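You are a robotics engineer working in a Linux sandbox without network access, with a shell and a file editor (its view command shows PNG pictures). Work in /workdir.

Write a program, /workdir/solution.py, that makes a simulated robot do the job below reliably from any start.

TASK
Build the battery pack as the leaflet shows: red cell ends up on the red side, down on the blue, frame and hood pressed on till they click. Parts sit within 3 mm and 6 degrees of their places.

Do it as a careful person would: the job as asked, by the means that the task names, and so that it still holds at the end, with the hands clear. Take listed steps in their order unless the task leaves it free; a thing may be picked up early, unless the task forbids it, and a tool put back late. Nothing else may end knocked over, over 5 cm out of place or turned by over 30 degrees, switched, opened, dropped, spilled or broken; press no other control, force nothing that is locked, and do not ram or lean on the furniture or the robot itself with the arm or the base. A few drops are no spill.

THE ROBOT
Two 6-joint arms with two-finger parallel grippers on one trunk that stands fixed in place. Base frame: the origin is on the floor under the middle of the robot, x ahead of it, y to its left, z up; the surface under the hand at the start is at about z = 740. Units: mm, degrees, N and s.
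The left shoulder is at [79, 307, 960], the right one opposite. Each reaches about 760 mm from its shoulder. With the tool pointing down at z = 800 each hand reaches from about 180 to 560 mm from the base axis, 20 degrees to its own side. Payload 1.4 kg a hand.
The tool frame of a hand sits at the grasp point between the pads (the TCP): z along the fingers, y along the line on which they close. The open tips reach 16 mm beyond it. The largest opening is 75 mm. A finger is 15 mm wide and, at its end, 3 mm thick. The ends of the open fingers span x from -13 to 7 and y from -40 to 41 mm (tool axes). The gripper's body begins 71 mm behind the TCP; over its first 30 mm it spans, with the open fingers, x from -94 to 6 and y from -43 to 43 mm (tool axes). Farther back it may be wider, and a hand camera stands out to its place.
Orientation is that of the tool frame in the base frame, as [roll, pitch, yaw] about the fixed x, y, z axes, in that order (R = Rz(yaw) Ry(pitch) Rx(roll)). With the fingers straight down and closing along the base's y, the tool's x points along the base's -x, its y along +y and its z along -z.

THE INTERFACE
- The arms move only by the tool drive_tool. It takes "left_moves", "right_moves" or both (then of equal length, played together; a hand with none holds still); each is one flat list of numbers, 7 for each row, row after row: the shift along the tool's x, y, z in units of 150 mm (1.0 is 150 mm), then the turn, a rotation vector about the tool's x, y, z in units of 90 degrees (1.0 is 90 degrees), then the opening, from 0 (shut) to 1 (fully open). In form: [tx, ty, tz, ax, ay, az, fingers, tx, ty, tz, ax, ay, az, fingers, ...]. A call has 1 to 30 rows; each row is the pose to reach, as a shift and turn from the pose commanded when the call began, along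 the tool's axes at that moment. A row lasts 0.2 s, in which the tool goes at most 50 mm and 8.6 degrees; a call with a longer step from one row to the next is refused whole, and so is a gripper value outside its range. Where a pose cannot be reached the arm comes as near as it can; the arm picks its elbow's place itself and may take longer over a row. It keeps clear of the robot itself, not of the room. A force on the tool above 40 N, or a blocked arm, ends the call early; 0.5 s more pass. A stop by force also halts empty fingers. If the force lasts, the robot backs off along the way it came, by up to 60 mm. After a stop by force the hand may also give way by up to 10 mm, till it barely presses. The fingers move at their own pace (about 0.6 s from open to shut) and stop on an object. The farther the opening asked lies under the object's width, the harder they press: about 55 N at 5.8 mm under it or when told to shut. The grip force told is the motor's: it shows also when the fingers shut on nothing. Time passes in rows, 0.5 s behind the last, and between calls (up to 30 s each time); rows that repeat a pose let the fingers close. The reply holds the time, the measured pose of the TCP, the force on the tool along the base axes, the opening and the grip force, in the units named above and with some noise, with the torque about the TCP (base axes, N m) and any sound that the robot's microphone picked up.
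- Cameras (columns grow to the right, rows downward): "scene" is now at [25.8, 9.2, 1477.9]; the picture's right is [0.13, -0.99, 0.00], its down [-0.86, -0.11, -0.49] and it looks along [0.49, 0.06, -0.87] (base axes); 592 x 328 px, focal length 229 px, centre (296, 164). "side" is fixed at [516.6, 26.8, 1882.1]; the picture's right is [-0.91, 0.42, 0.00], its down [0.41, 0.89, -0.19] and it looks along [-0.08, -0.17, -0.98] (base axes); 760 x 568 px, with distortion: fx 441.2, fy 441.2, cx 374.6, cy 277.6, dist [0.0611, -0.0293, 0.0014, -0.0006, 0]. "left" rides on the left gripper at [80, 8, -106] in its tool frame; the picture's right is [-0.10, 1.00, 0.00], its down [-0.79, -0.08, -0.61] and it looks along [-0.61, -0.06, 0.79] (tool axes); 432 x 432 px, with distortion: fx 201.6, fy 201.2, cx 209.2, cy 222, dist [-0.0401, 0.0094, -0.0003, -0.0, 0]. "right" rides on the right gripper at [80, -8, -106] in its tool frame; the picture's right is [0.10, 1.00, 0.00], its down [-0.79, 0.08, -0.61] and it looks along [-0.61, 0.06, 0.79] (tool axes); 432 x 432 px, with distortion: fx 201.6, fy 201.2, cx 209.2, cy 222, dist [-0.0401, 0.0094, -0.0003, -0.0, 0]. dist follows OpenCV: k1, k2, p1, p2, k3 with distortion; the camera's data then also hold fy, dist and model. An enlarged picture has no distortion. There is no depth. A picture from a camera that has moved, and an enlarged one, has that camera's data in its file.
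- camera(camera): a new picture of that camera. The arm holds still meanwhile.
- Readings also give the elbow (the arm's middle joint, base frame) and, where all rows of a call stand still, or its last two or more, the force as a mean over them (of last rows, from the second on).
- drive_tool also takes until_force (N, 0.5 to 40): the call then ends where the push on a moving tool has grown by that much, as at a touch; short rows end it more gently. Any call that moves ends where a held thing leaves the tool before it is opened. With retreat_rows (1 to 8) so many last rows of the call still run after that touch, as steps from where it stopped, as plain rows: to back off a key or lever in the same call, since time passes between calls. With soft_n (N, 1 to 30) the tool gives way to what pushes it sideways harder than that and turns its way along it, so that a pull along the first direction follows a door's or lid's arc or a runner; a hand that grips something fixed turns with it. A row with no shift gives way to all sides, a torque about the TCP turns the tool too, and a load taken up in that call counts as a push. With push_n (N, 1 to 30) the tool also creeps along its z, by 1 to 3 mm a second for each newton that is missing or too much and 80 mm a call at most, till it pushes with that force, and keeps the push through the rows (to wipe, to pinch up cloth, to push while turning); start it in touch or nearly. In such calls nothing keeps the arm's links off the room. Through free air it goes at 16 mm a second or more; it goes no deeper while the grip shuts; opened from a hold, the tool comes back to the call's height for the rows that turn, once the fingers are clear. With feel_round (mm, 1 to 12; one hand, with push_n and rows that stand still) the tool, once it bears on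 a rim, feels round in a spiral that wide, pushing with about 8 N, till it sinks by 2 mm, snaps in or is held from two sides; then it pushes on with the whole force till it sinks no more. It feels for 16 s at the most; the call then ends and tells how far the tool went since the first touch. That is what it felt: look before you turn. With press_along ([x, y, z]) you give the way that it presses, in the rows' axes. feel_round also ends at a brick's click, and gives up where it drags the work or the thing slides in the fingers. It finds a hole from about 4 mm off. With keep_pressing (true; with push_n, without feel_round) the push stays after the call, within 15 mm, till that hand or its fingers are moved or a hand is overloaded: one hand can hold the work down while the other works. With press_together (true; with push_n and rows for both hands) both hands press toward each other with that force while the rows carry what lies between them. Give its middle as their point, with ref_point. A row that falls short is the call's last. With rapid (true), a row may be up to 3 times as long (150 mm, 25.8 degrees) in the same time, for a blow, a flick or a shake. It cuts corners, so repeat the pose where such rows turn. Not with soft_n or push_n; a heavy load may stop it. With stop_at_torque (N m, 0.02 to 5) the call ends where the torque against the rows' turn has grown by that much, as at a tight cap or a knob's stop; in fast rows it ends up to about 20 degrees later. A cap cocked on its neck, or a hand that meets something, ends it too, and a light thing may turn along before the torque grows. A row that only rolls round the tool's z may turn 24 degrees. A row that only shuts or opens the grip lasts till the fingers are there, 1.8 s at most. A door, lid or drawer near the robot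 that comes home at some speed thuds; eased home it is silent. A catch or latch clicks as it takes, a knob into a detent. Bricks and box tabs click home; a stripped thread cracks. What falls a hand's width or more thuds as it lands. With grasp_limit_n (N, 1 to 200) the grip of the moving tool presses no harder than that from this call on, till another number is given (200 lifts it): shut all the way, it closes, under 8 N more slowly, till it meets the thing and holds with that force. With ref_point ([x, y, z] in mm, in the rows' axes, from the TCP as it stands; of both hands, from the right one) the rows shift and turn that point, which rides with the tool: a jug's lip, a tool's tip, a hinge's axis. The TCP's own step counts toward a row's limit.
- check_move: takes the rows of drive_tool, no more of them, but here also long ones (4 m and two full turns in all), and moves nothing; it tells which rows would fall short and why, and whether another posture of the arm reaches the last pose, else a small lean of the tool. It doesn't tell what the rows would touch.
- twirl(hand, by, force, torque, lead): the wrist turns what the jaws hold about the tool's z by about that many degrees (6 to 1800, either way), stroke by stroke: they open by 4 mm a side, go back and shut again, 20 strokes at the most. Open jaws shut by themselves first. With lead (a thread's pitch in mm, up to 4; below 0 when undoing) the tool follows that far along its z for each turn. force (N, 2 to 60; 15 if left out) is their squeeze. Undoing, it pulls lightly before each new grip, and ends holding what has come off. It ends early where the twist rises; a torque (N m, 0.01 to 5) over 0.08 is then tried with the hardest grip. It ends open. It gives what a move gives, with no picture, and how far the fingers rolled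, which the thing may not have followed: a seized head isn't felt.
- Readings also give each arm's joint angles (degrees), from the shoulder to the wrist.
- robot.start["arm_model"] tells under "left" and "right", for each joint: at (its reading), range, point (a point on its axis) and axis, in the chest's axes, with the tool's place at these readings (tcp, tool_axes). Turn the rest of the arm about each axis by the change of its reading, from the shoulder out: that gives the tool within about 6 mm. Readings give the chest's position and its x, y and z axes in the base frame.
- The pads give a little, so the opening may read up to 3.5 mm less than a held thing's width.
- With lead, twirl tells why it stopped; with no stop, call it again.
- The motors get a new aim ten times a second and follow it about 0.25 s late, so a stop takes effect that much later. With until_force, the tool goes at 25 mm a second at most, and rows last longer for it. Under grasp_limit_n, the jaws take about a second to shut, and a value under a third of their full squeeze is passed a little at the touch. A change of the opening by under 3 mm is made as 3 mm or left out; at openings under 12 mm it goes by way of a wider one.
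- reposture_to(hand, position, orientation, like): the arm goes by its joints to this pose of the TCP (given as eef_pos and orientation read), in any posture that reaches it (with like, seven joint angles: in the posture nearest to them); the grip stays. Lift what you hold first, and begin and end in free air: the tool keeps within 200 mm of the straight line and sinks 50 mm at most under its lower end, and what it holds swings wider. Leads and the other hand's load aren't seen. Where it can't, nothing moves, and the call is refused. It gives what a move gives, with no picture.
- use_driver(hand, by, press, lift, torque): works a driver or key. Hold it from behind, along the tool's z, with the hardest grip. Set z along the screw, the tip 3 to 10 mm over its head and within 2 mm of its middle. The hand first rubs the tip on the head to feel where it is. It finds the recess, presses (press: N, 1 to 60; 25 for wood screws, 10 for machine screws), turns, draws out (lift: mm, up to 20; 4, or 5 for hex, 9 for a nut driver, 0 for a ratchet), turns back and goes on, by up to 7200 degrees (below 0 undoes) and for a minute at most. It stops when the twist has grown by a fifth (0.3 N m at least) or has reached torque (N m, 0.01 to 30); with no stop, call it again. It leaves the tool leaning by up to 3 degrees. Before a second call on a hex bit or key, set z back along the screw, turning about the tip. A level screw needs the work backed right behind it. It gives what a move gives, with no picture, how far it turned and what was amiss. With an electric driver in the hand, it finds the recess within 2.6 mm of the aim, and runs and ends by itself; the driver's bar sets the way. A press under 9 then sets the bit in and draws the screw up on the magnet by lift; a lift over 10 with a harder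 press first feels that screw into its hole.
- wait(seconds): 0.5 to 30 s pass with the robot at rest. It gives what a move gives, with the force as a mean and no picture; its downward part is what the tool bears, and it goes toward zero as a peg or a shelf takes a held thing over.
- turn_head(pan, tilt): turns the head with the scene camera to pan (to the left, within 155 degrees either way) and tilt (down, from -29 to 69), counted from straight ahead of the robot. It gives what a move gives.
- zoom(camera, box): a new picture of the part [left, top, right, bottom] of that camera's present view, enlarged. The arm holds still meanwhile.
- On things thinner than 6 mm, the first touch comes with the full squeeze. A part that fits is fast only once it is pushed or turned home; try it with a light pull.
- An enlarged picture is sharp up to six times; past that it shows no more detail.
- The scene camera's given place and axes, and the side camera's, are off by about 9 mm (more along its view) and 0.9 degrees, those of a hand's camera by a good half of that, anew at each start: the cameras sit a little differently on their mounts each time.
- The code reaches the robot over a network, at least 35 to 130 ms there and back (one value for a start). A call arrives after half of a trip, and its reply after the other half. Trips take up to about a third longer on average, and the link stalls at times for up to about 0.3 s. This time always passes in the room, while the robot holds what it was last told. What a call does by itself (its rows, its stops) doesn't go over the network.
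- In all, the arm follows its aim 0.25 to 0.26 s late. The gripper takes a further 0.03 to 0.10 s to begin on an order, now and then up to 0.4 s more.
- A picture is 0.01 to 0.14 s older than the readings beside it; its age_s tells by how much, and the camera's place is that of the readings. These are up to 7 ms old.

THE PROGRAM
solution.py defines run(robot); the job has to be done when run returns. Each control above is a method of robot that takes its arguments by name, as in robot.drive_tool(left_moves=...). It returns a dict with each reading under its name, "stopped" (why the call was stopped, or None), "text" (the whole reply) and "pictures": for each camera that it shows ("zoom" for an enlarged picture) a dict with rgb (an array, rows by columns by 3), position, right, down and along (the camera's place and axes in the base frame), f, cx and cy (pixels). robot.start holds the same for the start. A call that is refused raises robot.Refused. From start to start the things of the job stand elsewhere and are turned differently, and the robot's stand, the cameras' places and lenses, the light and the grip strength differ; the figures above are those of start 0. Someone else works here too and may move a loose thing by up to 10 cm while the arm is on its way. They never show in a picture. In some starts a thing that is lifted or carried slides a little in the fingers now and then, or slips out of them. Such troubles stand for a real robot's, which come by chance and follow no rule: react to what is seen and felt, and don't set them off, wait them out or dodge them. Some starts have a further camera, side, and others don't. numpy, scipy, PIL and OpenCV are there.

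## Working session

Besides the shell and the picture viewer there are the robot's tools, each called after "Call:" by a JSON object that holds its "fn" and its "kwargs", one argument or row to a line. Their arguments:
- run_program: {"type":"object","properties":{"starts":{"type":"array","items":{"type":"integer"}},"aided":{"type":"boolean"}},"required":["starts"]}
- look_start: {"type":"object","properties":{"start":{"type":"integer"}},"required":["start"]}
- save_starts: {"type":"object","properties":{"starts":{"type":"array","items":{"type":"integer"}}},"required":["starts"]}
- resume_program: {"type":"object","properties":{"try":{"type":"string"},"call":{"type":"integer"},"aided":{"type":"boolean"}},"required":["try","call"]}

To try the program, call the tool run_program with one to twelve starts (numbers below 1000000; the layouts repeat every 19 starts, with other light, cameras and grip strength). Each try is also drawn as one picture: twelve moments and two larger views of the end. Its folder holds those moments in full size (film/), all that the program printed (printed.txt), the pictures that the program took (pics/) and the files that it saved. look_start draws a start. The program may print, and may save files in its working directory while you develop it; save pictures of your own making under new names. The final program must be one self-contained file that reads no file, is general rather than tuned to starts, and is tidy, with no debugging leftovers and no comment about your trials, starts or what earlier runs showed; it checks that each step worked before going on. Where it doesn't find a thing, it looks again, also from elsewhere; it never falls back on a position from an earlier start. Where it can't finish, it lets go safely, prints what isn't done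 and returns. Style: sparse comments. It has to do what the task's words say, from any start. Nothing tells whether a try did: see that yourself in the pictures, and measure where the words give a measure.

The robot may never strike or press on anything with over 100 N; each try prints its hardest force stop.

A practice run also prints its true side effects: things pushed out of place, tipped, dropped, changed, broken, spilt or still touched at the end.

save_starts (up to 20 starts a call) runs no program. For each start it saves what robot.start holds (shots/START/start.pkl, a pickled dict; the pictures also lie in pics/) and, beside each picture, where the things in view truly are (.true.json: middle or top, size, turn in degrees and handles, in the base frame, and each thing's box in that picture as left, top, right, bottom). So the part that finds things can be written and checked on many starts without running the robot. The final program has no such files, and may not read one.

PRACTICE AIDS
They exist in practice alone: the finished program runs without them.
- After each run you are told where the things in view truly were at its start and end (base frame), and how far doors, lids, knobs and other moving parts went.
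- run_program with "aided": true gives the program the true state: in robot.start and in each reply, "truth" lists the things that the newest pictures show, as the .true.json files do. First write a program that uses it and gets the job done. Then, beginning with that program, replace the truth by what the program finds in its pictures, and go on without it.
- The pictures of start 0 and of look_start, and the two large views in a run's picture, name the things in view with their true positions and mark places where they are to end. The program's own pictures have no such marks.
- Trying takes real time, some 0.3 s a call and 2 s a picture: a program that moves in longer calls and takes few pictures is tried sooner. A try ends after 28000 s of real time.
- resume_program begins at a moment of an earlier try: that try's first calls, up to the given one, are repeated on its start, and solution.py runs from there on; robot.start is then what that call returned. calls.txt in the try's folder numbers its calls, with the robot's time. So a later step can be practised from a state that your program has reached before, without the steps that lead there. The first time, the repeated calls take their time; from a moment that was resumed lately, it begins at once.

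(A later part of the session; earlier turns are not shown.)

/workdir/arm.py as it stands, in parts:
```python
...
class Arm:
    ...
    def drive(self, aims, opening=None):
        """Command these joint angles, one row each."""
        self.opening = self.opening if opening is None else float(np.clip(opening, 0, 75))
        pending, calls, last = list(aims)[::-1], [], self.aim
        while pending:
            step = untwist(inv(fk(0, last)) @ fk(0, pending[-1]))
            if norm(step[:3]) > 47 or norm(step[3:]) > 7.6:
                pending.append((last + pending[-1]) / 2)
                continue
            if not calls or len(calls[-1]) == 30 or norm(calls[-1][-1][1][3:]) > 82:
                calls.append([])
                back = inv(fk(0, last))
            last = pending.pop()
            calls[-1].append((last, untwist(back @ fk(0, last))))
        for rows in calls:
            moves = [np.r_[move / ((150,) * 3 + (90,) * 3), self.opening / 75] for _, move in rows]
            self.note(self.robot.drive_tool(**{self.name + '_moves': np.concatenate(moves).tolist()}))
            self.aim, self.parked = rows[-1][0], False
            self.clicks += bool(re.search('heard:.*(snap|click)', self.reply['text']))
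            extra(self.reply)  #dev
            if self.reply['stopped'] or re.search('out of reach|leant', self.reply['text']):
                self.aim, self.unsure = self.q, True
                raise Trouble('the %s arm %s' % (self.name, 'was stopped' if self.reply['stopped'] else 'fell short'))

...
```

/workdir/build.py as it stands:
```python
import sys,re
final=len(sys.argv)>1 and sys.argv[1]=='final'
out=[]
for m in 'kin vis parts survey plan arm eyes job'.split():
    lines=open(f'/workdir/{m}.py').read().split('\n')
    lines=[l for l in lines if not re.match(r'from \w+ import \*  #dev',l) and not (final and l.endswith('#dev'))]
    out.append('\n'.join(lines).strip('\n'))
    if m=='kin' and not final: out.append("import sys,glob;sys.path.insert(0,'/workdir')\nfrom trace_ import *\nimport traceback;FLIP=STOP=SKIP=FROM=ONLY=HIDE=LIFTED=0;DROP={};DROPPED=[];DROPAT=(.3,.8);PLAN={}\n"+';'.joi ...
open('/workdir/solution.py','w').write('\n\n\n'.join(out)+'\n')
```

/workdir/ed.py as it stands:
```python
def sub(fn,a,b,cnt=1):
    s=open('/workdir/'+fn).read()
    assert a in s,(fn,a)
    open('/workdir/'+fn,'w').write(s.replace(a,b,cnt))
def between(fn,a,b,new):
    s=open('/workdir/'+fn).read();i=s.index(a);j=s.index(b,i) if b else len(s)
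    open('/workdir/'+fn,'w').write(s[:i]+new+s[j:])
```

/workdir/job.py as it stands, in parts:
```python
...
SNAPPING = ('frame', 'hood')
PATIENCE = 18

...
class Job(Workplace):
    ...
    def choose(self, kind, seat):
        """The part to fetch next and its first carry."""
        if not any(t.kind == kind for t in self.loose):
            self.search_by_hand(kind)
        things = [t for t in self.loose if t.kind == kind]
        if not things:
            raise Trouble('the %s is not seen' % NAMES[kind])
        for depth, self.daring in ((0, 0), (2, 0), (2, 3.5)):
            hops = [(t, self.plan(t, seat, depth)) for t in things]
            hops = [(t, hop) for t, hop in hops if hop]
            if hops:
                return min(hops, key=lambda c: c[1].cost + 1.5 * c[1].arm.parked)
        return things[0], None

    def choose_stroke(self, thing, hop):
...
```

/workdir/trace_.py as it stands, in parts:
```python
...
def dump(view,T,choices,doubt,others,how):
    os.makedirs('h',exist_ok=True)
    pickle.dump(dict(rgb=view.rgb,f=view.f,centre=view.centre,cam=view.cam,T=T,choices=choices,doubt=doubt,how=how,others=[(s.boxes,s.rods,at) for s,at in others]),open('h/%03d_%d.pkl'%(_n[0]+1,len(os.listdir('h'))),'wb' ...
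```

Call:
{"fn": "run_program", "kwargs": {
  "starts": [263,264,265,266,267,268,269,270,271,272,273,274]
}}

```text
start 263: the program ran to its end; ended at 1057 s after 594 calls; force stops 0; side effects: none; picture: runs/070_start263/film.png
truly, at the start (base frame, mm): green pack cell middle [399.0, 304.0, 775.0], turned -75.0 degrees; green pack cell middle [427.0, 19.0, 775.0], turned 3.0 degrees; green pack cell middle [450.0, -63.0, 775.0], turned -168.0 degrees; green pack cell middle [618.0, 187.0, 779.0], turned -67.0 degrees; green pack cell middle [552.0, 213.0, 779.0], turned -67.0 degrees; green pack cell middle [578.0, 279.0, 779.0], turned -67.0 degrees; red bus bar middle [437.0, -468.0, 754.0], turned 68.0 degrees; blue bus bar middle [398.0, -294.0, 754.0], turned 86.0 degrees; green circuit board middle [314.0, -45.0, 749.0], turned 83.0 degrees; white spacer frame middle [534.0, -278.0, 749.0], turned -86.0 degrees; clear pack hood middle [663.0, -275.0, 773.0], turned 9.0 degrees; thing middle [521.0, 565.0, 778.0], turned -90.0 degrees; pack base middle [580.0, -40.0, 781.0], turned -90.0 degrees; thing middle [627.0, 565.0, 778.0], turned -90.0 degrees
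truly, at the end (base frame, mm): green pack cell middle [567.0, -40.0, 789.0], turned -103.0 degrees; green pack cell middle [568.0, -66.0, 789.0], turned -7.0 degrees; green pack cell middle [567.0, -14.0, 789.0], turned 83.0 degrees; green pack cell middle [593.0, -65.0, 789.0], turned -79.0 degrees; green pack cell middle [594.0, -39.0, 789.0], turned -84.0 degrees; green pack cell middle [593.0, -13.0, 789.0], turned -105.0 degrees; red bus bar middle [567.0, -40.0, 838.0], turned -91.0 degrees; blue bus bar middle [593.0, -40.0, 838.0], turned -91.0 degrees; green circuit board middle [579.0, -40.0, 842.0], turned -90.0 degrees; white spacer frame middle [580.0, -40.0, 822.0], turned -91.0 degrees; clear pack hood middle [580.0, -40.0, 824.0], turned 90.0 degrees
Setback: the right arm was stopped
The pack is built.

start 264: the program ran to its end; ended at 975 s after 579 calls; force stops 0; side effects: none; picture: runs/070_start264/film.png
truly, at the start (base frame, mm): green pack cell middle [520.0, 97.0, 775.0], turned -70.0 degrees; green pack cell middle [518.0, 197.0, 775.0], turned -157.0 degrees; green pack cell middle [540.0, -17.0, 775.0], turned -53.0 degrees; green pack cell middle [582.0, 299.0, 779.0], turned -75.0 degrees; green pack cell middle [521.0, 334.0, 779.0], turned -75.0 degrees; green pack cell middle [556.0, 395.0, 779.0], turned -75.0 degrees; red bus bar middle [404.0, -360.0, 754.0], turned -142.0 degrees; blue bus bar middle [495.0, -65.0, 754.0], turned 9.0 degrees; green circuit board middle [437.0, 41.0, 749.0], turned -104.0 degrees; white spacer frame middle [416.0, -208.0, 749.0], turned -7.0 degrees; clear pack hood middle [652.0, -211.0, 773.0], turned -111.0 degrees; yellow cell holder middle [545.0,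 341.0, 751.0], turned -75.0 degrees; thing middle [571.0, 665.0, 778.0], turned -90.0 degrees
truly, at the end (base frame, mm): green pack cell middle [616.0, 34.0, 789.0], turned -79.0 degrees; green pack cell middle [616.0, 60.0, 789.0], turned -168.0 degrees; green pack cell middle [617.0, 86.0, 789.0], turned -43.0 degrees; green pack cell middle [643.0, 33.0, 789.0], turned -99.0 degrees; green pack cell middle [642.0, 60.0, 789.0], turned -101.0 degrees; green pack cell middle [642.0, 86.0, 789.0], turned -102.0 degrees; red bus bar middle [616.0, 59.0, 838.0], turned -90.0 degrees; blue bus bar middle [643.0, 60.0, 838.0], turned -90.0 degrees; green circuit board middle [630.0, 59.0, 842.0], turned -90.0 degrees; white spacer frame middle [629.0, 60.0, 822.0], turned 90.0 degrees; clear pack hood middle [629.0, 60.0, 824.0], turned 90.0 degrees
Setback: the left arm was stopped
The pack is built.

start 265: the program ran to its end; ended at 1042 s after 576 calls; force stops 0; side effects: none; picture: runs/070_start265/film.png
truly, at the start (base frame, mm): green pack cell middle [517.0, 149.0, 775.0], turned 120.0 degrees; green pack cell middle [606.0, 273.0, 775.0], turned -102.0 degrees; green pack cell middle [410.0, 202.0, 775.0], turned -2.0 degrees; green pack cell middle [484.0, 305.0, 779.0], turned -69.0 degrees; green pack cell middle [419.0, 334.0, 779.0], turned -69.0 degrees; green pack cell middle [449.0, 399.0, 779.0], turned -69.0 degrees; red bus bar middle [560.0, -198.0, 754.0], turned -32.0 degrees; blue bus bar middle [467.0, 69.0, 754.0], turned 79.0 degrees; green circuit board middle [375.0, 55.0, 749.0], turned 120.0 degrees; white spacer frame middle [368.0, -119.0, 749.0], turned -165.0 degrees; clear pack hood middle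 [668.0, -365.0, 773.0], turned -34.0 degrees; yellow cell holder middle [443.0, 343.0, 751.0], turned -69.0 degrees; pack base middle [630.0, 60.0, 781.0], turned -90.0 degrees
truly, at the end (base frame, mm): green pack cell middle [617.0, 34.0, 789.0], turned 90.0 degrees; green pack cell middle [617.0, 60.0, 789.0], turned -124.0 degrees; green pack cell middle [617.0, 86.0, 789.0], turned -2.0 degrees; green pack cell middle [643.0, 34.0, 789.0], turned -102.0 degrees; green pack cell middle [643.0, 86.0, 789.0], turned -100.0 degrees; green pack cell middle [643.0, 60.0, 789.0], turned -80.0 degrees; red bus bar middle [616.0, 60.0, 838.0], turned -90.0 degrees; blue bus bar middle [643.0, 60.0, 838.0], turned -91.0 degrees; green circuit board middle [629.0, 61.0, 842.0], turned -90.0 degrees; white spacer frame middle [630.0, 60.0, 822.0], turned -90.0 degrees; clear pack hood middle [630.0, 60.0, 824.0], turned 89.0 degrees
The pack is built.

start 266: the program ran to its end; ended at 987 s after 512 calls; force stops 0; side effects: none; picture: runs/070_start266/film.png
truly, at the start (base frame, mm): green pack cell middle [613.0, 86.0, 775.0], turned -39.0 degrees; green pack cell middle [519.0, 355.0, 775.0], turned -179.0 degrees; green pack cell middle [417.0, -35.0, 775.0], turned 68.0 degrees; green pack cell middle [500.0, 143.0, 779.0], turned -95.0 degrees; green pack cell middle [454.0, 197.0, 779.0], turned -95.0 degrees; green pack cell middle [508.0, 242.0, 779.0], turned -95.0 degrees; red bus bar middle [463.0, -233.0, 754.0], turned -24.0 degrees; blue bus bar middle [423.0, -150.0, 754.0], turned -162.0 degrees; green circuit board middle [425.0, -397.0, 749.0], turned 97.0 degrees; white spacer frame middle [318.0, 59.0,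 749.0], turned -158.0 degrees; clear pack hood middle [553.0, -473.0, 773.0], turned 1.0 degrees; thing middle [521.0, 565.0, 778.0], turned -90.0 degrees; yellow cell holder middle [479.0, 195.0, 751.0], turned -95.0 degrees; pack base middle [580.0, -40.0, 781.0], turned -90.0 degrees; thing middle [627.0, 565.0, 778.0], turned -90.0 degrees
truly, at the end (base frame, mm): green pack cell middle [567.0, -66.0, 789.0], turned -58.0 degrees; green pack cell middle [567.0, -40.0, 789.0], turned 147.0 degrees; green pack cell middle [567.0, -14.0, 789.0], turned 58.0 degrees; green pack cell middle [593.0, -40.0, 789.0], turned -104.0 degrees; green pack cell middle [593.0, -66.0, 789.0], turned -125.0 degrees; green pack cell middle [593.0, -15.0, 789.0], turned -114.0 degrees; red bus bar middle [566.0, -40.0, 838.0], turned -90.0 degrees; blue bus bar middle [592.0, -40.0, 838.0], turned -90.0 degrees; green circuit board middle [579.0, -41.0, 842.0], turned -90.0 degrees; white spacer frame middle [580.0, -41.0, 822.0], turned -90.0 degrees; clear pack hood middle [580.0, -41.0, 824.0], turned 90.0 degrees
The pack is built.

start 267: the program ran to its end; ended at 808 s after 486 calls; force stops 0; side effects: none; picture: runs/070_start267/film.png
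truly, at the start (base frame, mm): green pack cell middle [473.0, 95.0, 775.0], turned -139.0 degrees; green pack cell middle [627.0, 187.0, 775.0], turned -171.0 degrees; green pack cell middle [333.0, -35.0, 775.0], turned 83.0 degrees; green pack cell middle [441.0, 266.0, 779.0], turned -70.0 degrees; green pack cell middle [377.0, 296.0, 779.0], turned -70.0 degrees; green pack cell middle [407.0, 360.0, 779.0], turned -70.0 degrees; red bus bar middle [471.0, -81.0, 754.0], turned -29.0 degrees; blue bus bar middle [641.0, -379.0, 754.0], turned 163.0 degrees; green circuit board middle [579.0, -251.0, 749.0], turned -173.0 degrees; white spacer frame middle [264.0, -144.0, 749.0], turned 89.0 degrees; clear pack hood middle [449.0, -201.0, 773.0], turned 154.0 degrees; yellow cell holder middle [401.0, 304.0, 751.0], turned -70.0 degrees; pack base middle [580.0, 10.0, 781.0], turned -90.0 degrees; thing middle [519.0, -595.0, 779.0], turned -90.0 degrees; thing middle [627.0, -595.0, 779.0], turned -90.0 degrees
truly, at the end (base frame, mm): green pack cell middle [568.0, 10.0, 789.0], turned -139.0 degrees; green pack cell middle [568.0, -16.0, 789.0], turned 169.0 degrees; green pack cell middle [567.0, 36.0, 789.0], turned 103.0 degrees; green pack cell middle [593.0, -16.0, 789.0], turned -100.0 degrees; green pack cell middle [594.0, 36.0, 789.0], turned -101.0 degrees; green pack cell middle [594.0, 10.0, 789.0], turned -101.0 degrees; red bus bar middle [567.0, 10.0, 838.0], turned -90.0 degrees; blue bus bar middle [593.0, 10.0, 838.0], turned -90.0 degrees; green circuit board middle [580.0, 9.0, 842.0], turned -90.0 degrees; white spacer frame middle [580.0, 10.0, 822.0], turned 90.0 degrees; clear pack hood middle [580.0, 10.0, 824.0], turned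 90.0 degrees
The pack is built.

start 268: the program ran to its end; ended at 871 s after 462 calls; force stops 0; side effects: none; picture: runs/070_start268/film.png
truly, at the start (base frame, mm): green pack cell middle [457.0, 298.0, 775.0], turned -2.0 degrees; green pack cell middle [441.0, 24.0, 775.0], turned 162.0 degrees; green pack cell middle [647.0, 108.0, 775.0], turned -110.0 degrees; green pack cell middle [485.0, 140.0, 779.0], turned -90.0 degrees; green pack cell middle [435.0, 190.0, 779.0], turned -90.0 degrees; green pack cell middle [485.0, 240.0, 779.0], turned -90.0 degrees; red bus bar middle [444.0, -323.0, 754.0], turned -161.0 degrees; blue bus bar middle [453.0, -153.0, 754.0], turned 105.0 degrees; green circuit board middle [355.0, -200.0, 749.0], turned 82.0 degrees; white spacer frame middle [495.0, -516.0, 749.0], turned 145.0 degrees; clear pack hood middle [224.0, -263.0, 773.0], turned 104.0 degrees; thing middle [521.0, 515.0, 778.0], turned -90.0 degrees; yellow cell holder middle [460.0, 190.0, 751.0], turned -90.0 degrees; pack base middle [580.0, -90.0, 781.0], turned -90.0 degrees; thing middle [627.0, 515.0, 778.0], turned -90.0 degrees; thing middle [521.0, 725.0, 778.0], turned -90.0 degrees
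truly, at the end (base frame, mm): green pack cell middle [567.0, -64.0, 789.0], turned -42.0 degrees; green pack cell middle [567.0, -89.0, 789.0], turned 143.0 degrees; green pack cell middle [567.0, -115.0, 789.0], turned -127.0 degrees; green pack cell middle [593.0, -90.0, 789.0], turned -110.0 degrees; green pack cell middle [593.0, -116.0, 789.0], turned -121.0 degrees; green pack cell middle [592.0, -63.0, 789.0], turned -140.0 degrees; red bus bar middle [567.0, -89.0, 838.0], turned -90.0 degrees; blue bus bar middle [593.0, -90.0, 838.0], turned -90.0 degrees; green circuit board middle [580.0, -89.0, 842.0], turned -90.0 degrees; white spacer frame middle [580.0, -90.0, 822.0], turned -90.0 degrees; clear pack hood middle [580.0, -90.0, 824.0], turned 91.0 degrees
The pack is built.

start 269: the program ran to its end; ended at 813 s after 461 calls; force stops 0; side effects: none; picture: runs/070_start269/film.png
truly, at the start (base frame, mm): green pack cell middle [499.0, 214.0, 775.0], turned 6.0 degrees; green pack cell middle [372.0, -6.0, 775.0], turned -160.0 degrees; green pack cell middle [476.0, -236.0, 775.0], turned -111.0 degrees; green pack cell middle [592.0, 28.0, 779.0], turned -115.0 degrees; green pack cell middle [568.0, 95.0, 779.0], turned -115.0 degrees; green pack cell middle [634.0, 119.0, 779.0], turned -115.0 degrees; red bus bar middle [412.0, -177.0, 754.0], turned -172.0 degrees; blue bus bar middle [553.0, -192.0, 754.0], turned -72.0 degrees; green circuit board middle [499.0, -58.0, 749.0], turned -93.0 degrees; white spacer frame middle [509.0, -333.0, 749.0], turned -179.0 degrees; clear pack hood middle [475.0, -476.0, 773.0], turned 87.0 degrees; pack base middle [630.0, -140.0, 781.0], turned -90.0 degrees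; thing middle [571.0, 465.0, 778.0], turned -90.0 degrees; thing middle [571.0, 675.0, 778.0], turned -90.0 degrees; yellow cell holder middle [590.0, 84.0, 751.0], turned -115.0 degrees
truly, at the end (base frame, mm): green pack cell middle [617.0, -114.0, 789.0], turned -25.0 degrees; green pack cell middle [617.0, -140.0, 789.0], turned 180.0 degrees; green pack cell middle [617.0, -166.0, 789.0], turned -112.0 degrees; green pack cell middle [643.0, -140.0, 789.0], turned -136.0 degrees; green pack cell middle [643.0, -166.0, 789.0], turned -146.0 degrees; green pack cell middle [643.0, -114.0, 789.0], turned -136.0 degrees; red bus bar middle [616.0, -140.0, 838.0], turned -90.0 degrees; blue bus bar middle [642.0, -140.0, 838.0], turned -90.0 degrees; green circuit board middle [629.0, -140.0, 842.0], turned -90.0 degrees; white spacer frame middle [630.0, -140.0, 822.0], turned -90.0 degrees; clear pack hood middle [630.0, -140.0, 824.0], turned 89.0 degrees
The pack is built.

start 270: the program ran to its end; ended at 1024 s after 549 calls; force stops 0; side effects: none; picture: runs/070_start270/film.png
truly, at the start (base frame, mm): green pack cell middle [529.0, 118.0, 775.0], turned -177.0 degrees; green pack cell middle [580.0, 427.0, 775.0], turned 128.0 degrees; green pack cell middle [412.0, 242.0, 775.0], turned 25.0 degrees; green pack cell middle [558.0, 258.0, 779.0], turned -98.0 degrees; green pack cell middle [515.0, 315.0, 779.0], turned -98.0 degrees; green pack cell middle [572.0, 357.0, 779.0], turned -98.0 degrees; red bus bar middle [674.0, -107.0, 754.0], turned 80.0 degrees; blue bus bar middle [335.0, -341.0, 754.0], turned 143.0 degrees; green circuit board middle [502.0, 27.0, 749.0], turned 95.0 degrees; white spacer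 frame middle [399.0, 108.0, 749.0], turned 55.0 degrees; clear pack hood middle [784.0, -212.0, 773.0], turned -161.0 degrees; yellow cell holder middle [540.0, 311.0, 751.0], turned -98.0 degrees; thing middle [571.0, 665.0, 778.0], turned -90.0 degrees; pack base middle [630.0, 60.0, 781.0], turned -90.0 degrees
truly, at the end (base frame, mm): green pack cell middle [616.0, 34.0, 789.0], turned 171.0 degrees; green pack cell middle [617.0, 60.0, 789.0], turned 99.0 degrees; green pack cell middle [617.0, 86.0, 789.0], turned 16.0 degrees; green pack cell middle [643.0, 86.0, 789.0], turned -104.0 degrees; green pack cell middle [643.0, 60.0, 789.0], turned -123.0 degrees; green pack cell middle [643.0, 34.0, 789.0], turned -127.0 degrees; red bus bar middle [617.0, 61.0, 838.0], turned -89.0 degrees; blue bus bar middle [642.0, 61.0, 838.0], turned -90.0 degrees; green circuit board middle [629.0, 61.0, 842.0], turned -91.0 degrees; white spacer frame middle [629.0, 60.0, 822.0], turned 90.0 degrees; clear pack hood middle [629.0, 60.0, 824.0], turned 90.0 degrees
The pack is built.

start 271: the program ran to its end; ended at 1331 s after 740 calls; force stops 0; side effects: none; picture: runs/070_start271/film.png
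truly, at the start (base frame, mm): green pack cell middle [463.0, 456.0, 775.0], turned 21.0 degrees; green pack cell middle [570.0, 77.0, 775.0], turned -16.0 degrees; green pack cell middle [488.0, 143.0, 775.0], turned 130.0 degrees; green pack cell middle [597.0, 266.0, 779.0], turned -103.0 degrees; green pack cell middle [560.0, 326.0, 779.0], turned -103.0 degrees; green pack cell middle [620.0, 364.0, 779.0], turned -103.0 degrees; red bus bar middle [656.0, -124.0, 754.0], turned 67.0 degrees; blue bus bar middle [531.0, -228.0, 754.0], turned -130.0 degrees; green circuit board middle [420.0, 47.0, 749.0], turned -117.0 degrees; white spacer frame middle [445.0, -90.0, 749.0], turned -160.0 degrees; clear pack hood middle [372.0, -341.0, 773.0], turned -20.0 degrees; thing middle [619.0, -545.0, 779.0], turned -90.0 degrees; yellow cell holder middle [584.0, 320.0, 751.0], turned -103.0 degrees
truly, at the end (base frame, mm): green pack cell middle [667.0, 86.0, 789.0], turned -11.0 degrees; green pack cell middle [667.0, 60.0, 789.0], turned -28.0 degrees; green pack cell middle [667.0, 34.0, 789.0], turned 129.0 degrees; green pack cell middle [693.0, 86.0, 789.0], turned -124.0 degrees; green pack cell middle [693.0, 60.0, 789.0], turned -128.0 degrees; green pack cell middle [693.0, 34.0, 789.0], turned -152.0 degrees; red bus bar middle [656.0, -124.0, 754.0], turned 67.0 degrees; blue bus bar middle [435.0, -265.0, 754.0], turned -64.0 degrees; green circuit board middle [420.0, 47.0, 749.0], turned -117.0 degrees; white spacer frame middle [680.0, 60.0, 822.0], turned -90.0 degrees; clear pack hood middle [372.0, -341.0, 773.0], turned -20.0 degrees
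Not done: blue bus bar, red bus bar, circuit board, hood

start 272: the program ran to its end; ended at 911 s after 514 calls; force stops 0; side effects: none; picture: runs/070_start272/film.png
truly, at the start (base frame, mm): green pack cell middle [573.0, 174.0, 775.0], turned 70.0 degrees; green pack cell middle [441.0, 166.0, 775.0], turned 174.0 degrees; green pack cell middle [390.0, 401.0, 775.0], turned -165.0 degrees; green pack cell middle [544.0, 307.0, 779.0], turned -102.0 degrees; green pack cell middle [506.0, 366.0, 779.0], turned -102.0 degrees; green pack cell middle [565.0, 404.0, 779.0], turned -102.0 degrees; red bus bar middle [464.0, 36.0, 754.0], turned -171.0 degrees; blue bus bar middle [348.0, -388.0, 754.0], turned -91.0 degrees; green circuit board middle [630.0, -274.0, 749.0], turned -55.0 degrees; white spacer frame middle [507.0, -224.0, 749.0], turned 141.0 degrees; clear pack hood middle [759.0, -329.0, 773.0], turned 21.0 degrees; thing middle [569.0, -545.0, 779.0], turned -90.0 degrees; yellow cell holder middle [530.0, 361.0, 751.0], turned -102.0 degrees; thing middle [571.0, 665.0, 778.0], turned -90.0 degrees
truly, at the end (base frame, mm): green pack cell middle [616.0, 60.0, 789.0], turned 72.0 degrees; green pack cell middle [616.0, 33.0, 789.0], turned 166.0 degrees; green pack cell middle [616.0, 86.0, 789.0], turned 155.0 degrees; green pack cell middle [642.0, 33.0, 789.0], turned -124.0 degrees; green pack cell middle [642.0, 59.0, 789.0], turned -129.0 degrees; green pack cell middle [642.0, 85.0, 789.0], turned -146.0 degrees; red bus bar middle [617.0, 60.0, 838.0], turned -91.0 degrees; blue bus bar middle [643.0, 60.0, 838.0], turned -90.0 degrees; green circuit board middle [630.0, 60.0, 842.0], turned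 -90.0 degrees; white spacer frame middle [629.0, 59.0, 822.0], turned 90.0 degrees; clear pack hood middle [629.0, 59.0, 824.0], turned 90.0 degrees
The pack is built.

start 273: the program ran to its end; ended at 1086 s after 619 calls; force stops 0; side effects: none; picture: runs/070_start273/film.png
truly, at the start (base frame, mm): green pack cell middle [486.0, 36.0, 775.0], turned 20.0 degrees; green pack cell middle [431.0, 24.0, 775.0], turned 10.0 degrees; green pack cell middle [564.0, 316.0, 775.0], turned 80.0 degrees; green pack cell middle [623.0, 168.0, 779.0], turned -58.0 degrees; green pack cell middle [554.0, 183.0, 779.0], turned -58.0 degrees; green pack cell middle [570.0, 252.0, 779.0], turned -58.0 degrees; red bus bar middle [519.0, -330.0, 754.0], turned 56.0 degrees; blue bus bar middle [433.0, -454.0, 754.0], turned 179.0 degrees; green circuit board middle [471.0, -101.0, 749.0], turned -126.0 degrees; white spacer frame middle [572.0, -203.0, 749.0], turned -5.0 degrees; clear pack hood middle [777.0, -327.0, 773.0], turned 22.0 degrees; thing middle [571.0, 565.0, 778.0], turned -90.0 degrees; thing middle [569.0, -645.0, 779.0], turned -90.0 degrees
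truly, at the end (base frame, mm): green pack cell middle [616.0, -14.0, 789.0], turned 13.0 degrees; green pack cell middle [616.0, -66.0, 789.0], turned -11.0 degrees; green pack cell middle [616.0, -40.0, 789.0], turned 51.0 degrees; green pack cell middle [643.0, -66.0, 789.0], turned -79.0 degrees; green pack cell middle [643.0, -40.0, 789.0], turned -79.0 degrees; green pack cell middle [642.0, -14.0, 789.0], turned -85.0 degrees; red bus bar middle [616.0, -40.0, 838.0], turned -91.0 degrees; blue bus bar middle [643.0, -40.0, 838.0], turned -89.0 degrees; green circuit board middle [631.0, -40.0, 842.0], turned -90.0 degrees; white spacer frame middle [629.0, -40.0, 822.0], turned 90.0 degrees; clear pack hood middle [629.0, -40.0, 824.0], turned 89.0 degrees
The pack is built.

start 274: the program ran to its end; ended at 1181 s after 623 calls; force stops 0; side effects: none; picture: runs/070_start274/film.png
truly, at the start (base frame, mm): green pack cell middle [706.0, 105.0, 775.0], turned 11.0 degrees; green pack cell middle [619.0, 76.0, 775.0], turned -162.0 degrees; green pack cell middle [495.0, 59.0, 775.0], turned -165.0 degrees; green pack cell middle [572.0, 216.0, 779.0], turned -68.0 degrees; green pack cell middle [507.0, 243.0, 779.0], turned -68.0 degrees; green pack cell middle [535.0, 308.0, 779.0], turned -68.0 degrees; red bus bar middle [561.0, -386.0, 754.0], turned 90.0 degrees; blue bus bar middle [473.0, -495.0, 754.0], turned -119.0 degrees; green circuit board middle [429.0, -223.0, 749.0], turned 83.0 degrees; white spacer frame middle [511.0, -97.0, 749.0], turned -17.0 degrees; clear pack hood middle [675.0, -334.0, 773.0], turned -152.0 degrees; yellow cell holder middle [530.0, 253.0, 751.0], turned -68.0 degrees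; thing middle [621.0, 565.0, 778.0], turned -90.0 degrees
truly, at the end (base frame, mm): green pack cell middle [667.0, -14.0, 789.0], turned -11.0 degrees; green pack cell middle [667.0, -66.0, 789.0], turned -170.0 degrees; green pack cell middle [667.0, -40.0, 789.0], turned 174.0 degrees; green pack cell middle [693.0, -66.0, 789.0], turned -118.0 degrees; green pack cell middle [693.0, -40.0, 789.0], turned -102.0 degrees; green pack cell middle [693.0, -14.0, 789.0], turned -89.0 degrees; red bus bar middle [667.0, -40.0, 838.0], turned -89.0 degrees; blue bus bar middle [692.0, -40.0, 838.0], turned -89.0 degrees; green circuit board middle [679.0, -40.0, 842.0], turned -90.0 degrees; white spacer frame middle [680.0, -40.0, 822.0], turned -89.0 degrees; clear pack hood middle [680.0, -40.0, 824.0], turned 91.0 degrees
Setback: something is in the way of the left hand
The pack is built.
```

```bash
cd /workdir; awk '{print $1,$2,$4}' runs/070_start271/calls.txt | sed -n '270,420p' | tr '\n' ';' | sed 's/drive_tool/d/g; s/zoom/z/g' | cut -c1-2500; ls runs/070_start271/pics | sed -n '1,5p;150,160p'; cat pm.py
```

```text
270 441.5 d;271 442.5 d;272 445.2 d;273 448.0 d;274 452.8 d;275 457.6 d;276 457.8 z;277 458.0 z;278 463.8 d;279 467.7 d;280 468.5 reposture_to;281 470.1 d;282 470.1 z;283 472.7 d;284 472.7 z;285 474.4 d;286 474.5 z;287 476.6 d;288 479.4 d;289 480.4 d;290 482.9 d;291 485.6 d;292 490.4 d;293 495.2 d;294 495.3 z;295 495.5 z;296 496.6 reposture_to;297 503.2 d;298 507.3 d;299 511.3 d;300 512.3 d;301 512.3 z;302 515.6 d;303 515.7 z;304 517.4 d;305 517.4 z;306 519.1 d;307 519.1 z;308 520.8 d;309 520.9 z;310 522.5 d;311 522.6 z;312 524.9 d;313 524.9 z;314 526.6 d;315 526.6 z;316 528.3 d;317 534.5 d;318 537.9 d;319 544.5 d;320 546.9 d;321 548.0 turn_head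;322 548.0 camera;323 548.1 z;324 548.1 z;325 548.2 z;326 548.2 z;327 548.3 z;328 548.3 z;329 548.4 z;330 548.5 z;331 562.8 d;332 566.0 d;333 566.0 z;334 569.3 d;335 569.4 z;336 571.1 d;337 571.1 z;338 573.6 d;339 573.6 z;340 575.3 d;341 575.3 z;342 577.0 d;343 577.0 z;344 578.9 d;345 585.1 d;346 588.5 d;347 594.5 d;348 597.2 d;349 598.0 reposture_to;350 599.6 d;351 600.6 turn_head;352 600.7 camera;353 600.7 z;354 600.8 z;355 600.8 z;356 600.9 z;357 600.9 z;358 601.0 z;359 601.1 z;360 601.1 z;361 615.2 d;362 618.4 d;363 618.4 z;364 621.5 d;365 621.6 z;366 623.3 d;367 623.3 z;368 625.0 d;369 625.0 z;370 627.3 d;371 627.4 z;372 628.8 d;373 635.2 d;374 638.6 d;375 644.6 d;376 647.3 d;377 648.4 turn_head;378 648.4 camera;379 648.5 z;380 648.5 z;381 648.6 z;382 648.6 z;383 648.7 z;384 648.8 z;385 648.8 z;386 648.9 z;387 662.7 d;388 665.9 d;389 665.9 z;390 669.2 d;391 669.3 z;392 671.6 d;393 671.6 z;394 673.3 d;395 673.4 z;396 675.0 d;397 681.4 d;398 684.8 d;399 690.8 d;400 693.5 d;401 694.6 turn_head;402 694.7 camera;403 694.8 z;404 694.8 z;405 694.9 z;406 694.9 z;407 695.0 z;408 695.0 z;409 695.1 z;410 695.1 z;411 708.7 d;412 711.8 d;413 711.9 z;414 715.2 d;415 715.3 z;416 717.5 d;417 717.6 z;418 719.2 d;419 725.4 d;420 728.8 d;
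000_left.json
000_left.png
000_right.json
000_right.png
000_scene.json
195_zoom.png
198_zoom.json
198_zoom.png
201_zoom.json
201_zoom.png
203_zoom.json
203_zoom.png
205_zoom.json
205_zoom.png
207_zoom.json
207_zoom.png
# pm.py RUN_start OUT cols scale callA callB | call list : montage of the pictures taken in these calls
import sys,glob,os
from PIL import Image,ImageDraw
d='runs/'+sys.argv[1];calls=[l.split() for l in open(d+'/calls.txt')]
pc=[int(c[0]) for c in calls if c[3] in('zoom','camera')]
fs=sorted([f for f in glob.glob(d+'/pics/*.png') if not os.path.basename(f).startswith('000_')],key=lambda f:int(os.path.basename(f).split('_')[0]))
print(len(pc),len(fs));m=dict(zip(pc,fs))
a=list(map(int,sys.argv[5:]));want=[c for c in pc if a[0]<=c<=a[1]] if len(a)==2 else a
cols,sc=int(sys.argv[3]),float(sys.argv[4]);ims=[]
for c in want:
    i=Image.open(m[c]).convert('RGB');i=i.resize((int(i.width*sc),int(i.height*sc)),Image.LANCZOS).rotate(180);ImageDraw.Draw(i).text((3,3),str(c),fill='yellow');ims.append(i)
w=max(i.width for i in ims);h=max(i.height for i in ims);M=Image.new('RGB',(w*cols,h*-(-len(ims)//cols)))
for k,i in enumerate(ims): M.paste(i,(k%cols*w,k//cols*h))
M.save(sys.argv[2])
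```

View /workdir/runs/070_start271/film.png

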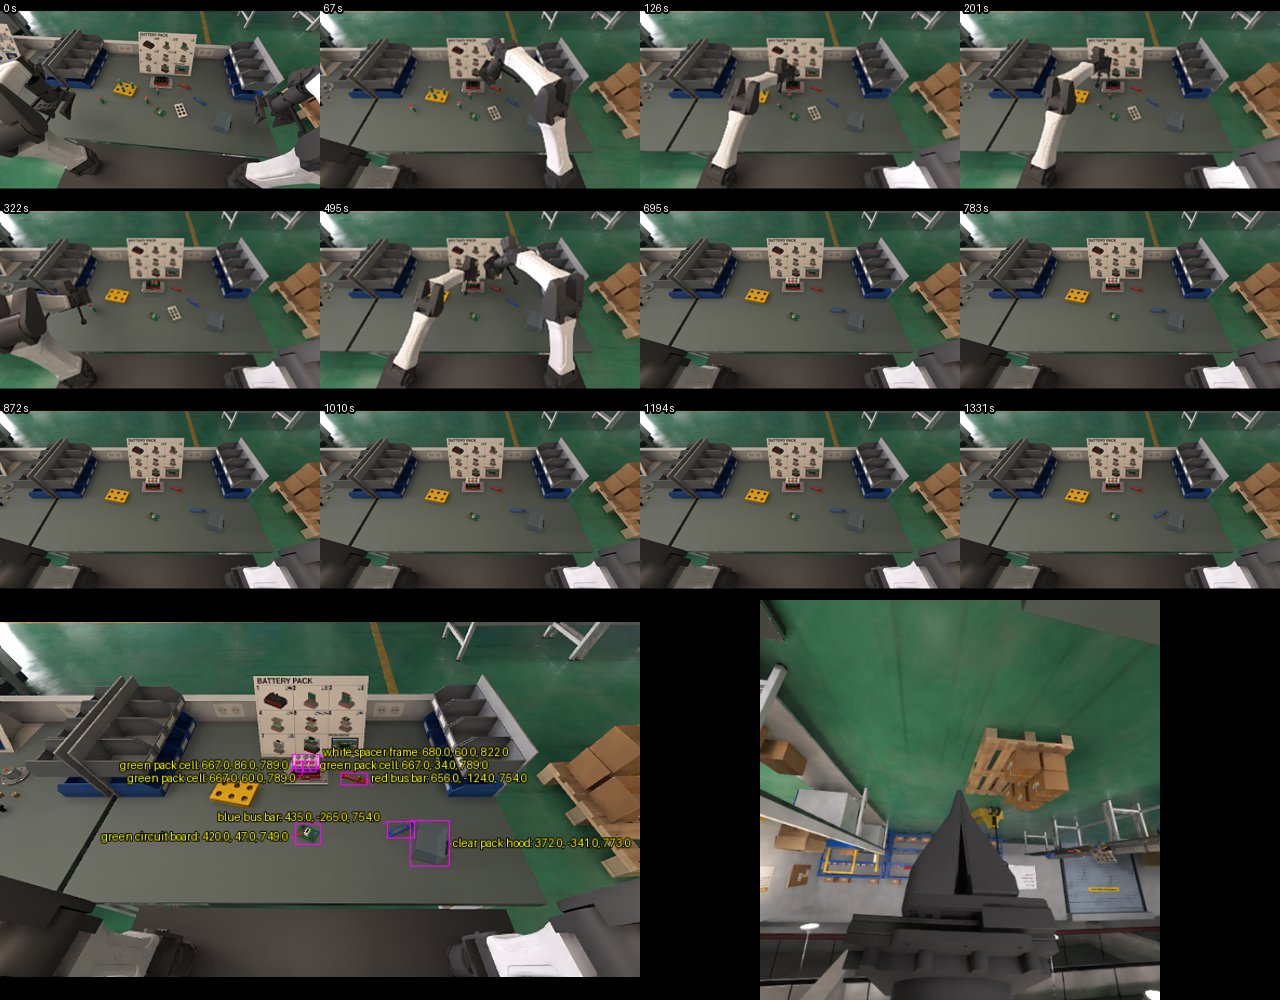

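```bash
cd /workdir; cat tp.py; ls -d runs/*_start{5,24,43,62,81,100,119,138,157,176,195,214,233,252} 2>/dev/null; for d in $(ls -d runs/0[4-6]*_start{5,24,43,62,81,100,119,138,157,176,195,214,233,252} 2>/dev/null); do echo $d; grep -E "^(TAKE|INSERT) (blue|red|hood|board)" $d/log.txt | cut -c1-110; done
```

```text
from plan import *
from dev import *
class A:
    def __init__(s,side): s.side=side;s.foot=np.array([60,300*side,960.]);s.mount=pose(ry(-37.7)@rz(90),(80,8*side,-106));s.hand=Hand(s.mount);s.shunned=[];s.name='L' if side>0 else 'R';s.tcp=fk(s.foot,np.array([85*side,-10,80,75,0,0.]));s.parked=True
    def azimuth(s,p): return np.arctan2(p[1]-300*s.side,p[0]-60)/DEG
    def reach(s,T): return ik(s.foot,T)
def world(s):
    P=Planner();P.arms=[A(1),A(-1)];tr=truth(s);P.base=[t for t in tr if t.kind=='base'][0];P.loose=[t for t in tr if t.kind!='base'];bx,by=P.base.T[:2,3]
    w=Shape();w.box(0,200,-214,214,-10,300,'');P.walls=[Thing('wall',pose(ry(24),(bx+110,by,740)),w)]
    for side in(-1,1):
        w=Shape()
        for back,top in ((0,85),(20,175),(120,240)): w.box(0,500,side*back,side*350,0,top,'')
        P.walls.append(Thing('wall',shift(bx-114,by+side*521,740),w))
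    P.bench=np.array([(bx-510,by-690),(900,by-690),(900,by+690),(bx-510,by+690)],np.float32)
    return P
def tl(T): return int(round(np.arctan2(T[:2,2]@-T[:2,0]/max(norm(T[:2,0]),1e-6) if abs(T[2,0])<.99 else -T[2,0],-T[2,2])/DEG))
if __name__=='__main__':
  for s in map(int,sys.argv[1:]):
    P=world(s);out=[];t0=time.time()
    for kind,seat in SEATS:
        c=[t for t in P.loose if t.kind==kind]
        if not c: out.append(kind+':none');continue
        hops=[(P.plan(t,seat,0),t) for t in c];hops=[h for h in hops if h[0]]
        t=min(hops,key=lambda h:h[0].cost)[1] if hops else c[0];txt=''
        for k in range(5):
            h=P.plan(t,seat)
            if not h: txt+='FAIL'+str(np.round(t.centre[:2]).astype(int));break
            txt+=f'{h.arm.name}{tl(h.source@h.grip) if not h.tow else ("W" if h.width<5 else "H")+str(np.round(ik(h.arm.foot,h.source@h.grip)[0]).astype(int).tolist())+str(np.round(ik(h.arm.foot,h.target@h.grip)[0]).astype(int).tolist())}';t.T=h.target
            if h.final: txt+=f'({h.cost:.0f})';break
            txt+='>'
        P.loose.remove(t);t.T=P.base.T@seat;P.placed.append(t);out.append(kind[:2]+':'+txt)
    print(s,'%.0fs'%(time.time()-t0),' '.join(out),flush=True)
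runs/006_start24
runs/008_start5
runs/025_start5
runs/026_start5
runs/033_start43
runs/038_start62
runs/041_start81
runs/043_start100
runs/049_start119
runs/058_start138
runs/066_start195
runs/068_start252
runs/041_start81
TAKE blue right stage q [  7.18  39.42 104.54   8.06   2.82   5.38] cost 17.31 [499.4]
TAKE blue left final q [-42.19  67.13  61.56   9.98  41.88  37.52] cost 6.84 [528.2]
INSERT blue q [-25.69  61.63  54.48   7.76 -13.96  -8.93] [569.2]
TAKE red right stage q [20.15 60.89 72.32  3.53 23.51 23.04] cost 18.53 [602.7]
TAKE red left final q [-39.84  31.52 132.49 -23.57  37.01  36.08] cost 4.21 [651.1]
INSERT red q [-23.85  54.52  64.48  11.81 -19.12 -15.84] [688.2]
TAKE board left final q [-39.24  33.88 136.37 -41.74  -9.88  -7.67] cost 5.36 [726.1]
INSERT board q [-25.44  60.56  49.53  21.09 -20.04 -17.78] [758.1]
TAKE hood right final q [-22.22  24.53 123.9   31.44   1.08  86.28] cost 5.04 [825.6]
INSERT hood q [ 39.68  70.07  56.93 -39.35  39.1   -0.28] [849.2]
runs/043_start100
TAKE blue right rake q [  7.75  43.38 122.13 -39.5   -0.8   44.42] [  0.76 -42.26   9.65] [539.7]
TAKE blue right rake q [  8.04  38.53 135.1  -47.64   0.25  45.18] [ -0.01 -42.38   9.66] [589.1]
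TAKE blue left final q [-57.64  80.26  38.43   5.68  -8.82  -6.  ] cost 11.15 [633.6]
TAKE blue right rake q [ 14.63  43.59 121.66 -39.25   0.79  45.58] [ -0.82 -42.23   9.66] [700.4]
TAKE blue right stage q [  9.92  48.08  85.52  27.49  -6.85 -19.62] cost 17.35 [747.3]
TAKE blue left final q [-56.14  52.53  96.95 -24.94  -9.47  -6.46] cost 4.60 [797.3]
INSERT blue q [-21.65  60.76  56.27   7.05   5.76   4.16] [830.2]
TAKE red right stage q [18.05 60.8  70.03  7.1  14.64 15.79] cost 18.36 [863.8]
TAKE red right stage q [24.61 56.95 70.87 26.44 19.86 35.13] cost 16.67 [909.0]
TAKE red left final q [-44.54  37.52 124.77 -31.5   19.54  16.1 ] cost 3.22 [960.2]
TAKE red left final q [-51.87  44.25 110.94 -26.67   9.21   7.26] cost 3.03 [1002.9]
INSERT red q [-17.8   52.26  69.96   6.09   8.57   7.16] [1034.7]
TAKE board left final q [-38.68  33.97 136.99 -42.56  -9.    -6.93] cost 5.09 [1074.8]
TAKE board left final q [-35.72  43.5  114.5  -29.22 -11.98  -9.37] cost 4.94 [1121.3]
INSERT board q [-25.41  59.5   52.24  18.77 -19.75 -16.22] [1150.8]
TAKE hood right final q [-22.12  24.58 123.84  30.99   0.98  86.85] cost 5.18 [1207.3]
TAKE hood right stage q [ 7.99 78.83 37.32 26.95 48.57 45.  ] cost 25.31 [1269.0]
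TAKE hood left final q [-62.61  46.76 101.89 -38.1   11.     4.36] cost 3.36 [1344.9]
INSERT hood q [-27.64  48.05  76.66 -12.74 -26.7  -10.34] [1367.4]
runs/049_start119
runs/058_start138
runs/066_start195
runs/068_start252
TAKE blue right stage q [13.08 58.25 65.92 49.31 19.01 70.63] cost 18.58 [488.4]
TAKE blue right stage q [ -1.14  51.63  80.37  26.13 -10.21 -23.79] cost 17.11 [521.4]
TAKE blue left final q [-49.66  57.39  83.61 -13.     0.5    0.39] cost 4.83 [580.9]
INSERT blue q [-23.58  64.61  46.23  17.79  -3.89  -2.84] [616.3]
TAKE red right stage q [20.04 62.58 66.7  11.35 21.57 24.12] cost 18.66 [667.5]
TAKE red left final q [-42.09  31.   129.6  -11.27  38.92  46.65] cost 4.19 [724.5]
INSERT red q [-21.7   55.37  61.38  16.32  -8.9   -7.99] [758.6]
TAKE board left final q [-38.89  34.3  136.62 -42.28  -9.89  -7.87] cost 5.58 [806.9]
INSERT board q [-25.61  60.17  51.03  19.95 -19.99 -16.3 ] [836.7]
TAKE hood right final q [-22.02  24.18 124.41  31.46   1.17  87.92] cost 5.07 [893.9]
INSERT hood q [ 39.79  69.86  55.87 -36.78  39.57  -0.12] [916.0]grep: runs/058_start138/log.txt: No such file or directory
```

```bash
cd /workdir; python3 - <<'E'
from ed import *
sub('job.py',"""        return things[0], None
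""","""        keep(self)  #dev
        return things[0], None
""")
open('trace_.py','a').write('''def keep(job):
    t=lambda x:(x.kind,x.T,x.shape.boxes,x.shape.rods,x.rough)
    pickle.dump(dict(arms=[(a.bias,a.mount,a.shunned) for a in job.arms],base=t(job.base),loose=[t(x) for x in job.loose],placed=[t(x) for x in job.placed],walls=[t(x) for x in job.walls],bench=job.bench,todo=job.todo),open('state%d.pkl'%len([f for f in os.listdir('.') if f.startswith('state')]),'wb'))
''')
E
sed -n 1,60p vis.py; grep -n "class Thing" -A22 parts.py; python3 build.py dev STOP=3 SKIP=7 "FROM='068_start252'" "ONLY=0"; sed -i 's/^PATIENCE = 18/PATIENCE = 4/' solution.py
```

```text
from kin import *  #dev


class Shape:
    """Boxes and upright rods, with the edges and colours that a picture shows of them."""

    def __init__(self):
        self.points, self.tangents, self.boxes, self.rods, self.paints = [], [], [], [], []

    def paint(self, colour, weight, points, normals=(0, 0, 1)):
        points = np.array(points, float)
        self.paints.append((colour, weight, points, np.broadcast_to(normals, points.shape)))

    def line(self, a, b, gap=2.5):
        a, b = np.array(a, float), np.array(b, float)
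        n = max(1, int(norm(b - a) / gap + .37))
        self.points += list(a + np.outer((np.arange(n) + .5) / n, b - a))
        self.tangents += [(b - a) / norm(b - a)] * n

    def rect(self, x0, x1, y0, y1, z, gap=2.5):
        corners = [(x0, y0, z), (x1, y0, z), (x1, y1, z), (x0, y1, z)]
        for i in range(4):
            self.line(corners[i - 1], corners[i], gap)

    def ring(self, x, y, z, r, n=24):
        for a in np.arange(n) * 2 * np.pi / n:
            self.points.append(np.array([x + r * np.cos(a), y + r * np.sin(a), z]))
            self.tangents.append(np.array([-np.sin(a), np.cos(a), 0]))

    def box(self, x0, x1, y0, y1, z0, z1, edges='tbv', gap=2.5):
        """edges: those of the top (t), of the bottom (b) and the vertical ones (v)."""
        self.boxes.append(np.array([[min(x0, x1), min(y0, y1), z0], [max(x0, x1), max(y0, y1), z1]], float))
        if 't' in edges:
            self.rect(x0, x1, y0, y1, z1, gap)
        if 'b' in edges:
            self.rect(x0, x1, y0, y1, z0, gap)
        if 'v' in edges:
            for x, y, _ in grid((x0, x1), (y0, y1), 0):
                self.line((x, y, z0), (x, y, z1), gap * .7)

    def rod(self, x, y, r, z0, z1):
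        self.rods.append((x, y, r, z0, z1))

    def joined(self, other, at):
        """This shape with another one standing at that point."""
        s = Shape()
        s.points, s.tangents = self.points + [p + at for p in other.points], self.tangents + other.tangents
        s.boxes += self.boxes + [box + at for box in other.boxes]
        s.rods = self.rods + [tuple(np.add(rod, (at[0], at[1], 0, at[2], at[2]))) for rod in other.rods]
        return s

    def above(self, z):
        """The boxes and rods that reach over this height."""
        s = Shape()
        s.boxes, s.rods = [box for box in self.boxes if box[1, 2] > z], self.rods
        return s

    def edges(self, eye):
        points, tangents = list(self.points), list(self.tangents)
        for x, y, r, z0, z1 in self.rods:
213:class Thing:
214-    def __init__(self, kind, T, shape=None):
215-        self.kind, self.T, self.shape = kind, T, shape or SHAPES[kind]
216-        self.rough = T  # where the head camera saw it; None once a hand camera has
217-        self.middle = np.mean(self.shape.bounds(), 0)
218-
219-    @property
220-    def centre(self):
221-        return apply(self.T, self.middle)
222-
223-    def is_like(self, other):
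224-        _, along, up = (self.T[:3, :3] * other.T[:3, :3]).sum(0)
225-        return (self.kind == other.kind and norm(self.centre - other.centre) < 15 and up > .9 and
226-                (along > 0 or self.kind not in BARS))
227-
228-    def reversed(self):
229-        """The same cell, taken for one of the other row."""
230-        return Thing(CELLS[self.kind == CELLS[0]], self.T @ pose(rx(180), (0, 0, 70)))
```

Call:
{"fn": "resume_program", "kwargs": {
  "try": "070_start271",
  "call": 295
}}

```text
start 271: the program ran to its end; ended at 815 s after 148 calls; force stops 0; side effects: none; picture: runs/071_start271/film.png
truly, at the start (base frame, mm): green pack cell middle [463.0, 456.0, 775.0], turned 21.0 degrees; green pack cell middle [570.0, 77.0, 775.0], turned -16.0 degrees; green pack cell middle [488.0, 143.0, 775.0], turned 130.0 degrees; green pack cell middle [597.0, 266.0, 779.0], turned -103.0 degrees; green pack cell middle [560.0, 326.0, 779.0], turned -103.0 degrees; green pack cell middle [620.0, 364.0, 779.0], turned -103.0 degrees; red bus bar middle [656.0, -124.0, 754.0], turned 67.0 degrees; blue bus bar middle [531.0, -228.0, 754.0], turned -130.0 degrees; green circuit board middle [420.0, 47.0, 749.0], turned -117.0 degrees; white spacer frame middle [445.0, -90.0, 749.0], turned -160.0 degrees; clear pack hood middle [372.0, -341.0, 773.0], turned -20.0 degrees; thing middle [619.0, -545.0, 779.0], turned -90.0 degrees; yellow cell holder middle [584.0, 320.0, 751.0], turned -103.0 degrees
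truly, at the end (base frame, mm): green pack cell middle [667.0, 86.0, 789.0], turned -11.0 degrees; green pack cell middle [666.0, 60.0, 789.0], turned -28.0 degrees; green pack cell middle [666.0, 34.0, 789.0], turned 129.0 degrees; green pack cell middle [693.0, 86.0, 789.0], turned -124.0 degrees; green pack cell middle [693.0, 60.0, 789.0], turned -128.0 degrees; green pack cell middle [693.0, 34.0, 789.0], turned -152.0 degrees; red bus bar middle [656.0, -124.0, 754.0], turned 67.0 degrees; blue bus bar middle [693.0, 60.0, 838.0], turned -90.0 degrees; green circuit board middle [420.0, 47.0, 749.0], turned -117.0 degrees; white spacer frame middle [680.0, 60.0, 822.0], turned -90.0 degrees; clear pack hood middle [372.0, -341.0, 773.0], turned -20.0 degrees
Setback: the blue bus bar has shifted too far in the fingers
Not done: red bus bar, circuit board, hood
```

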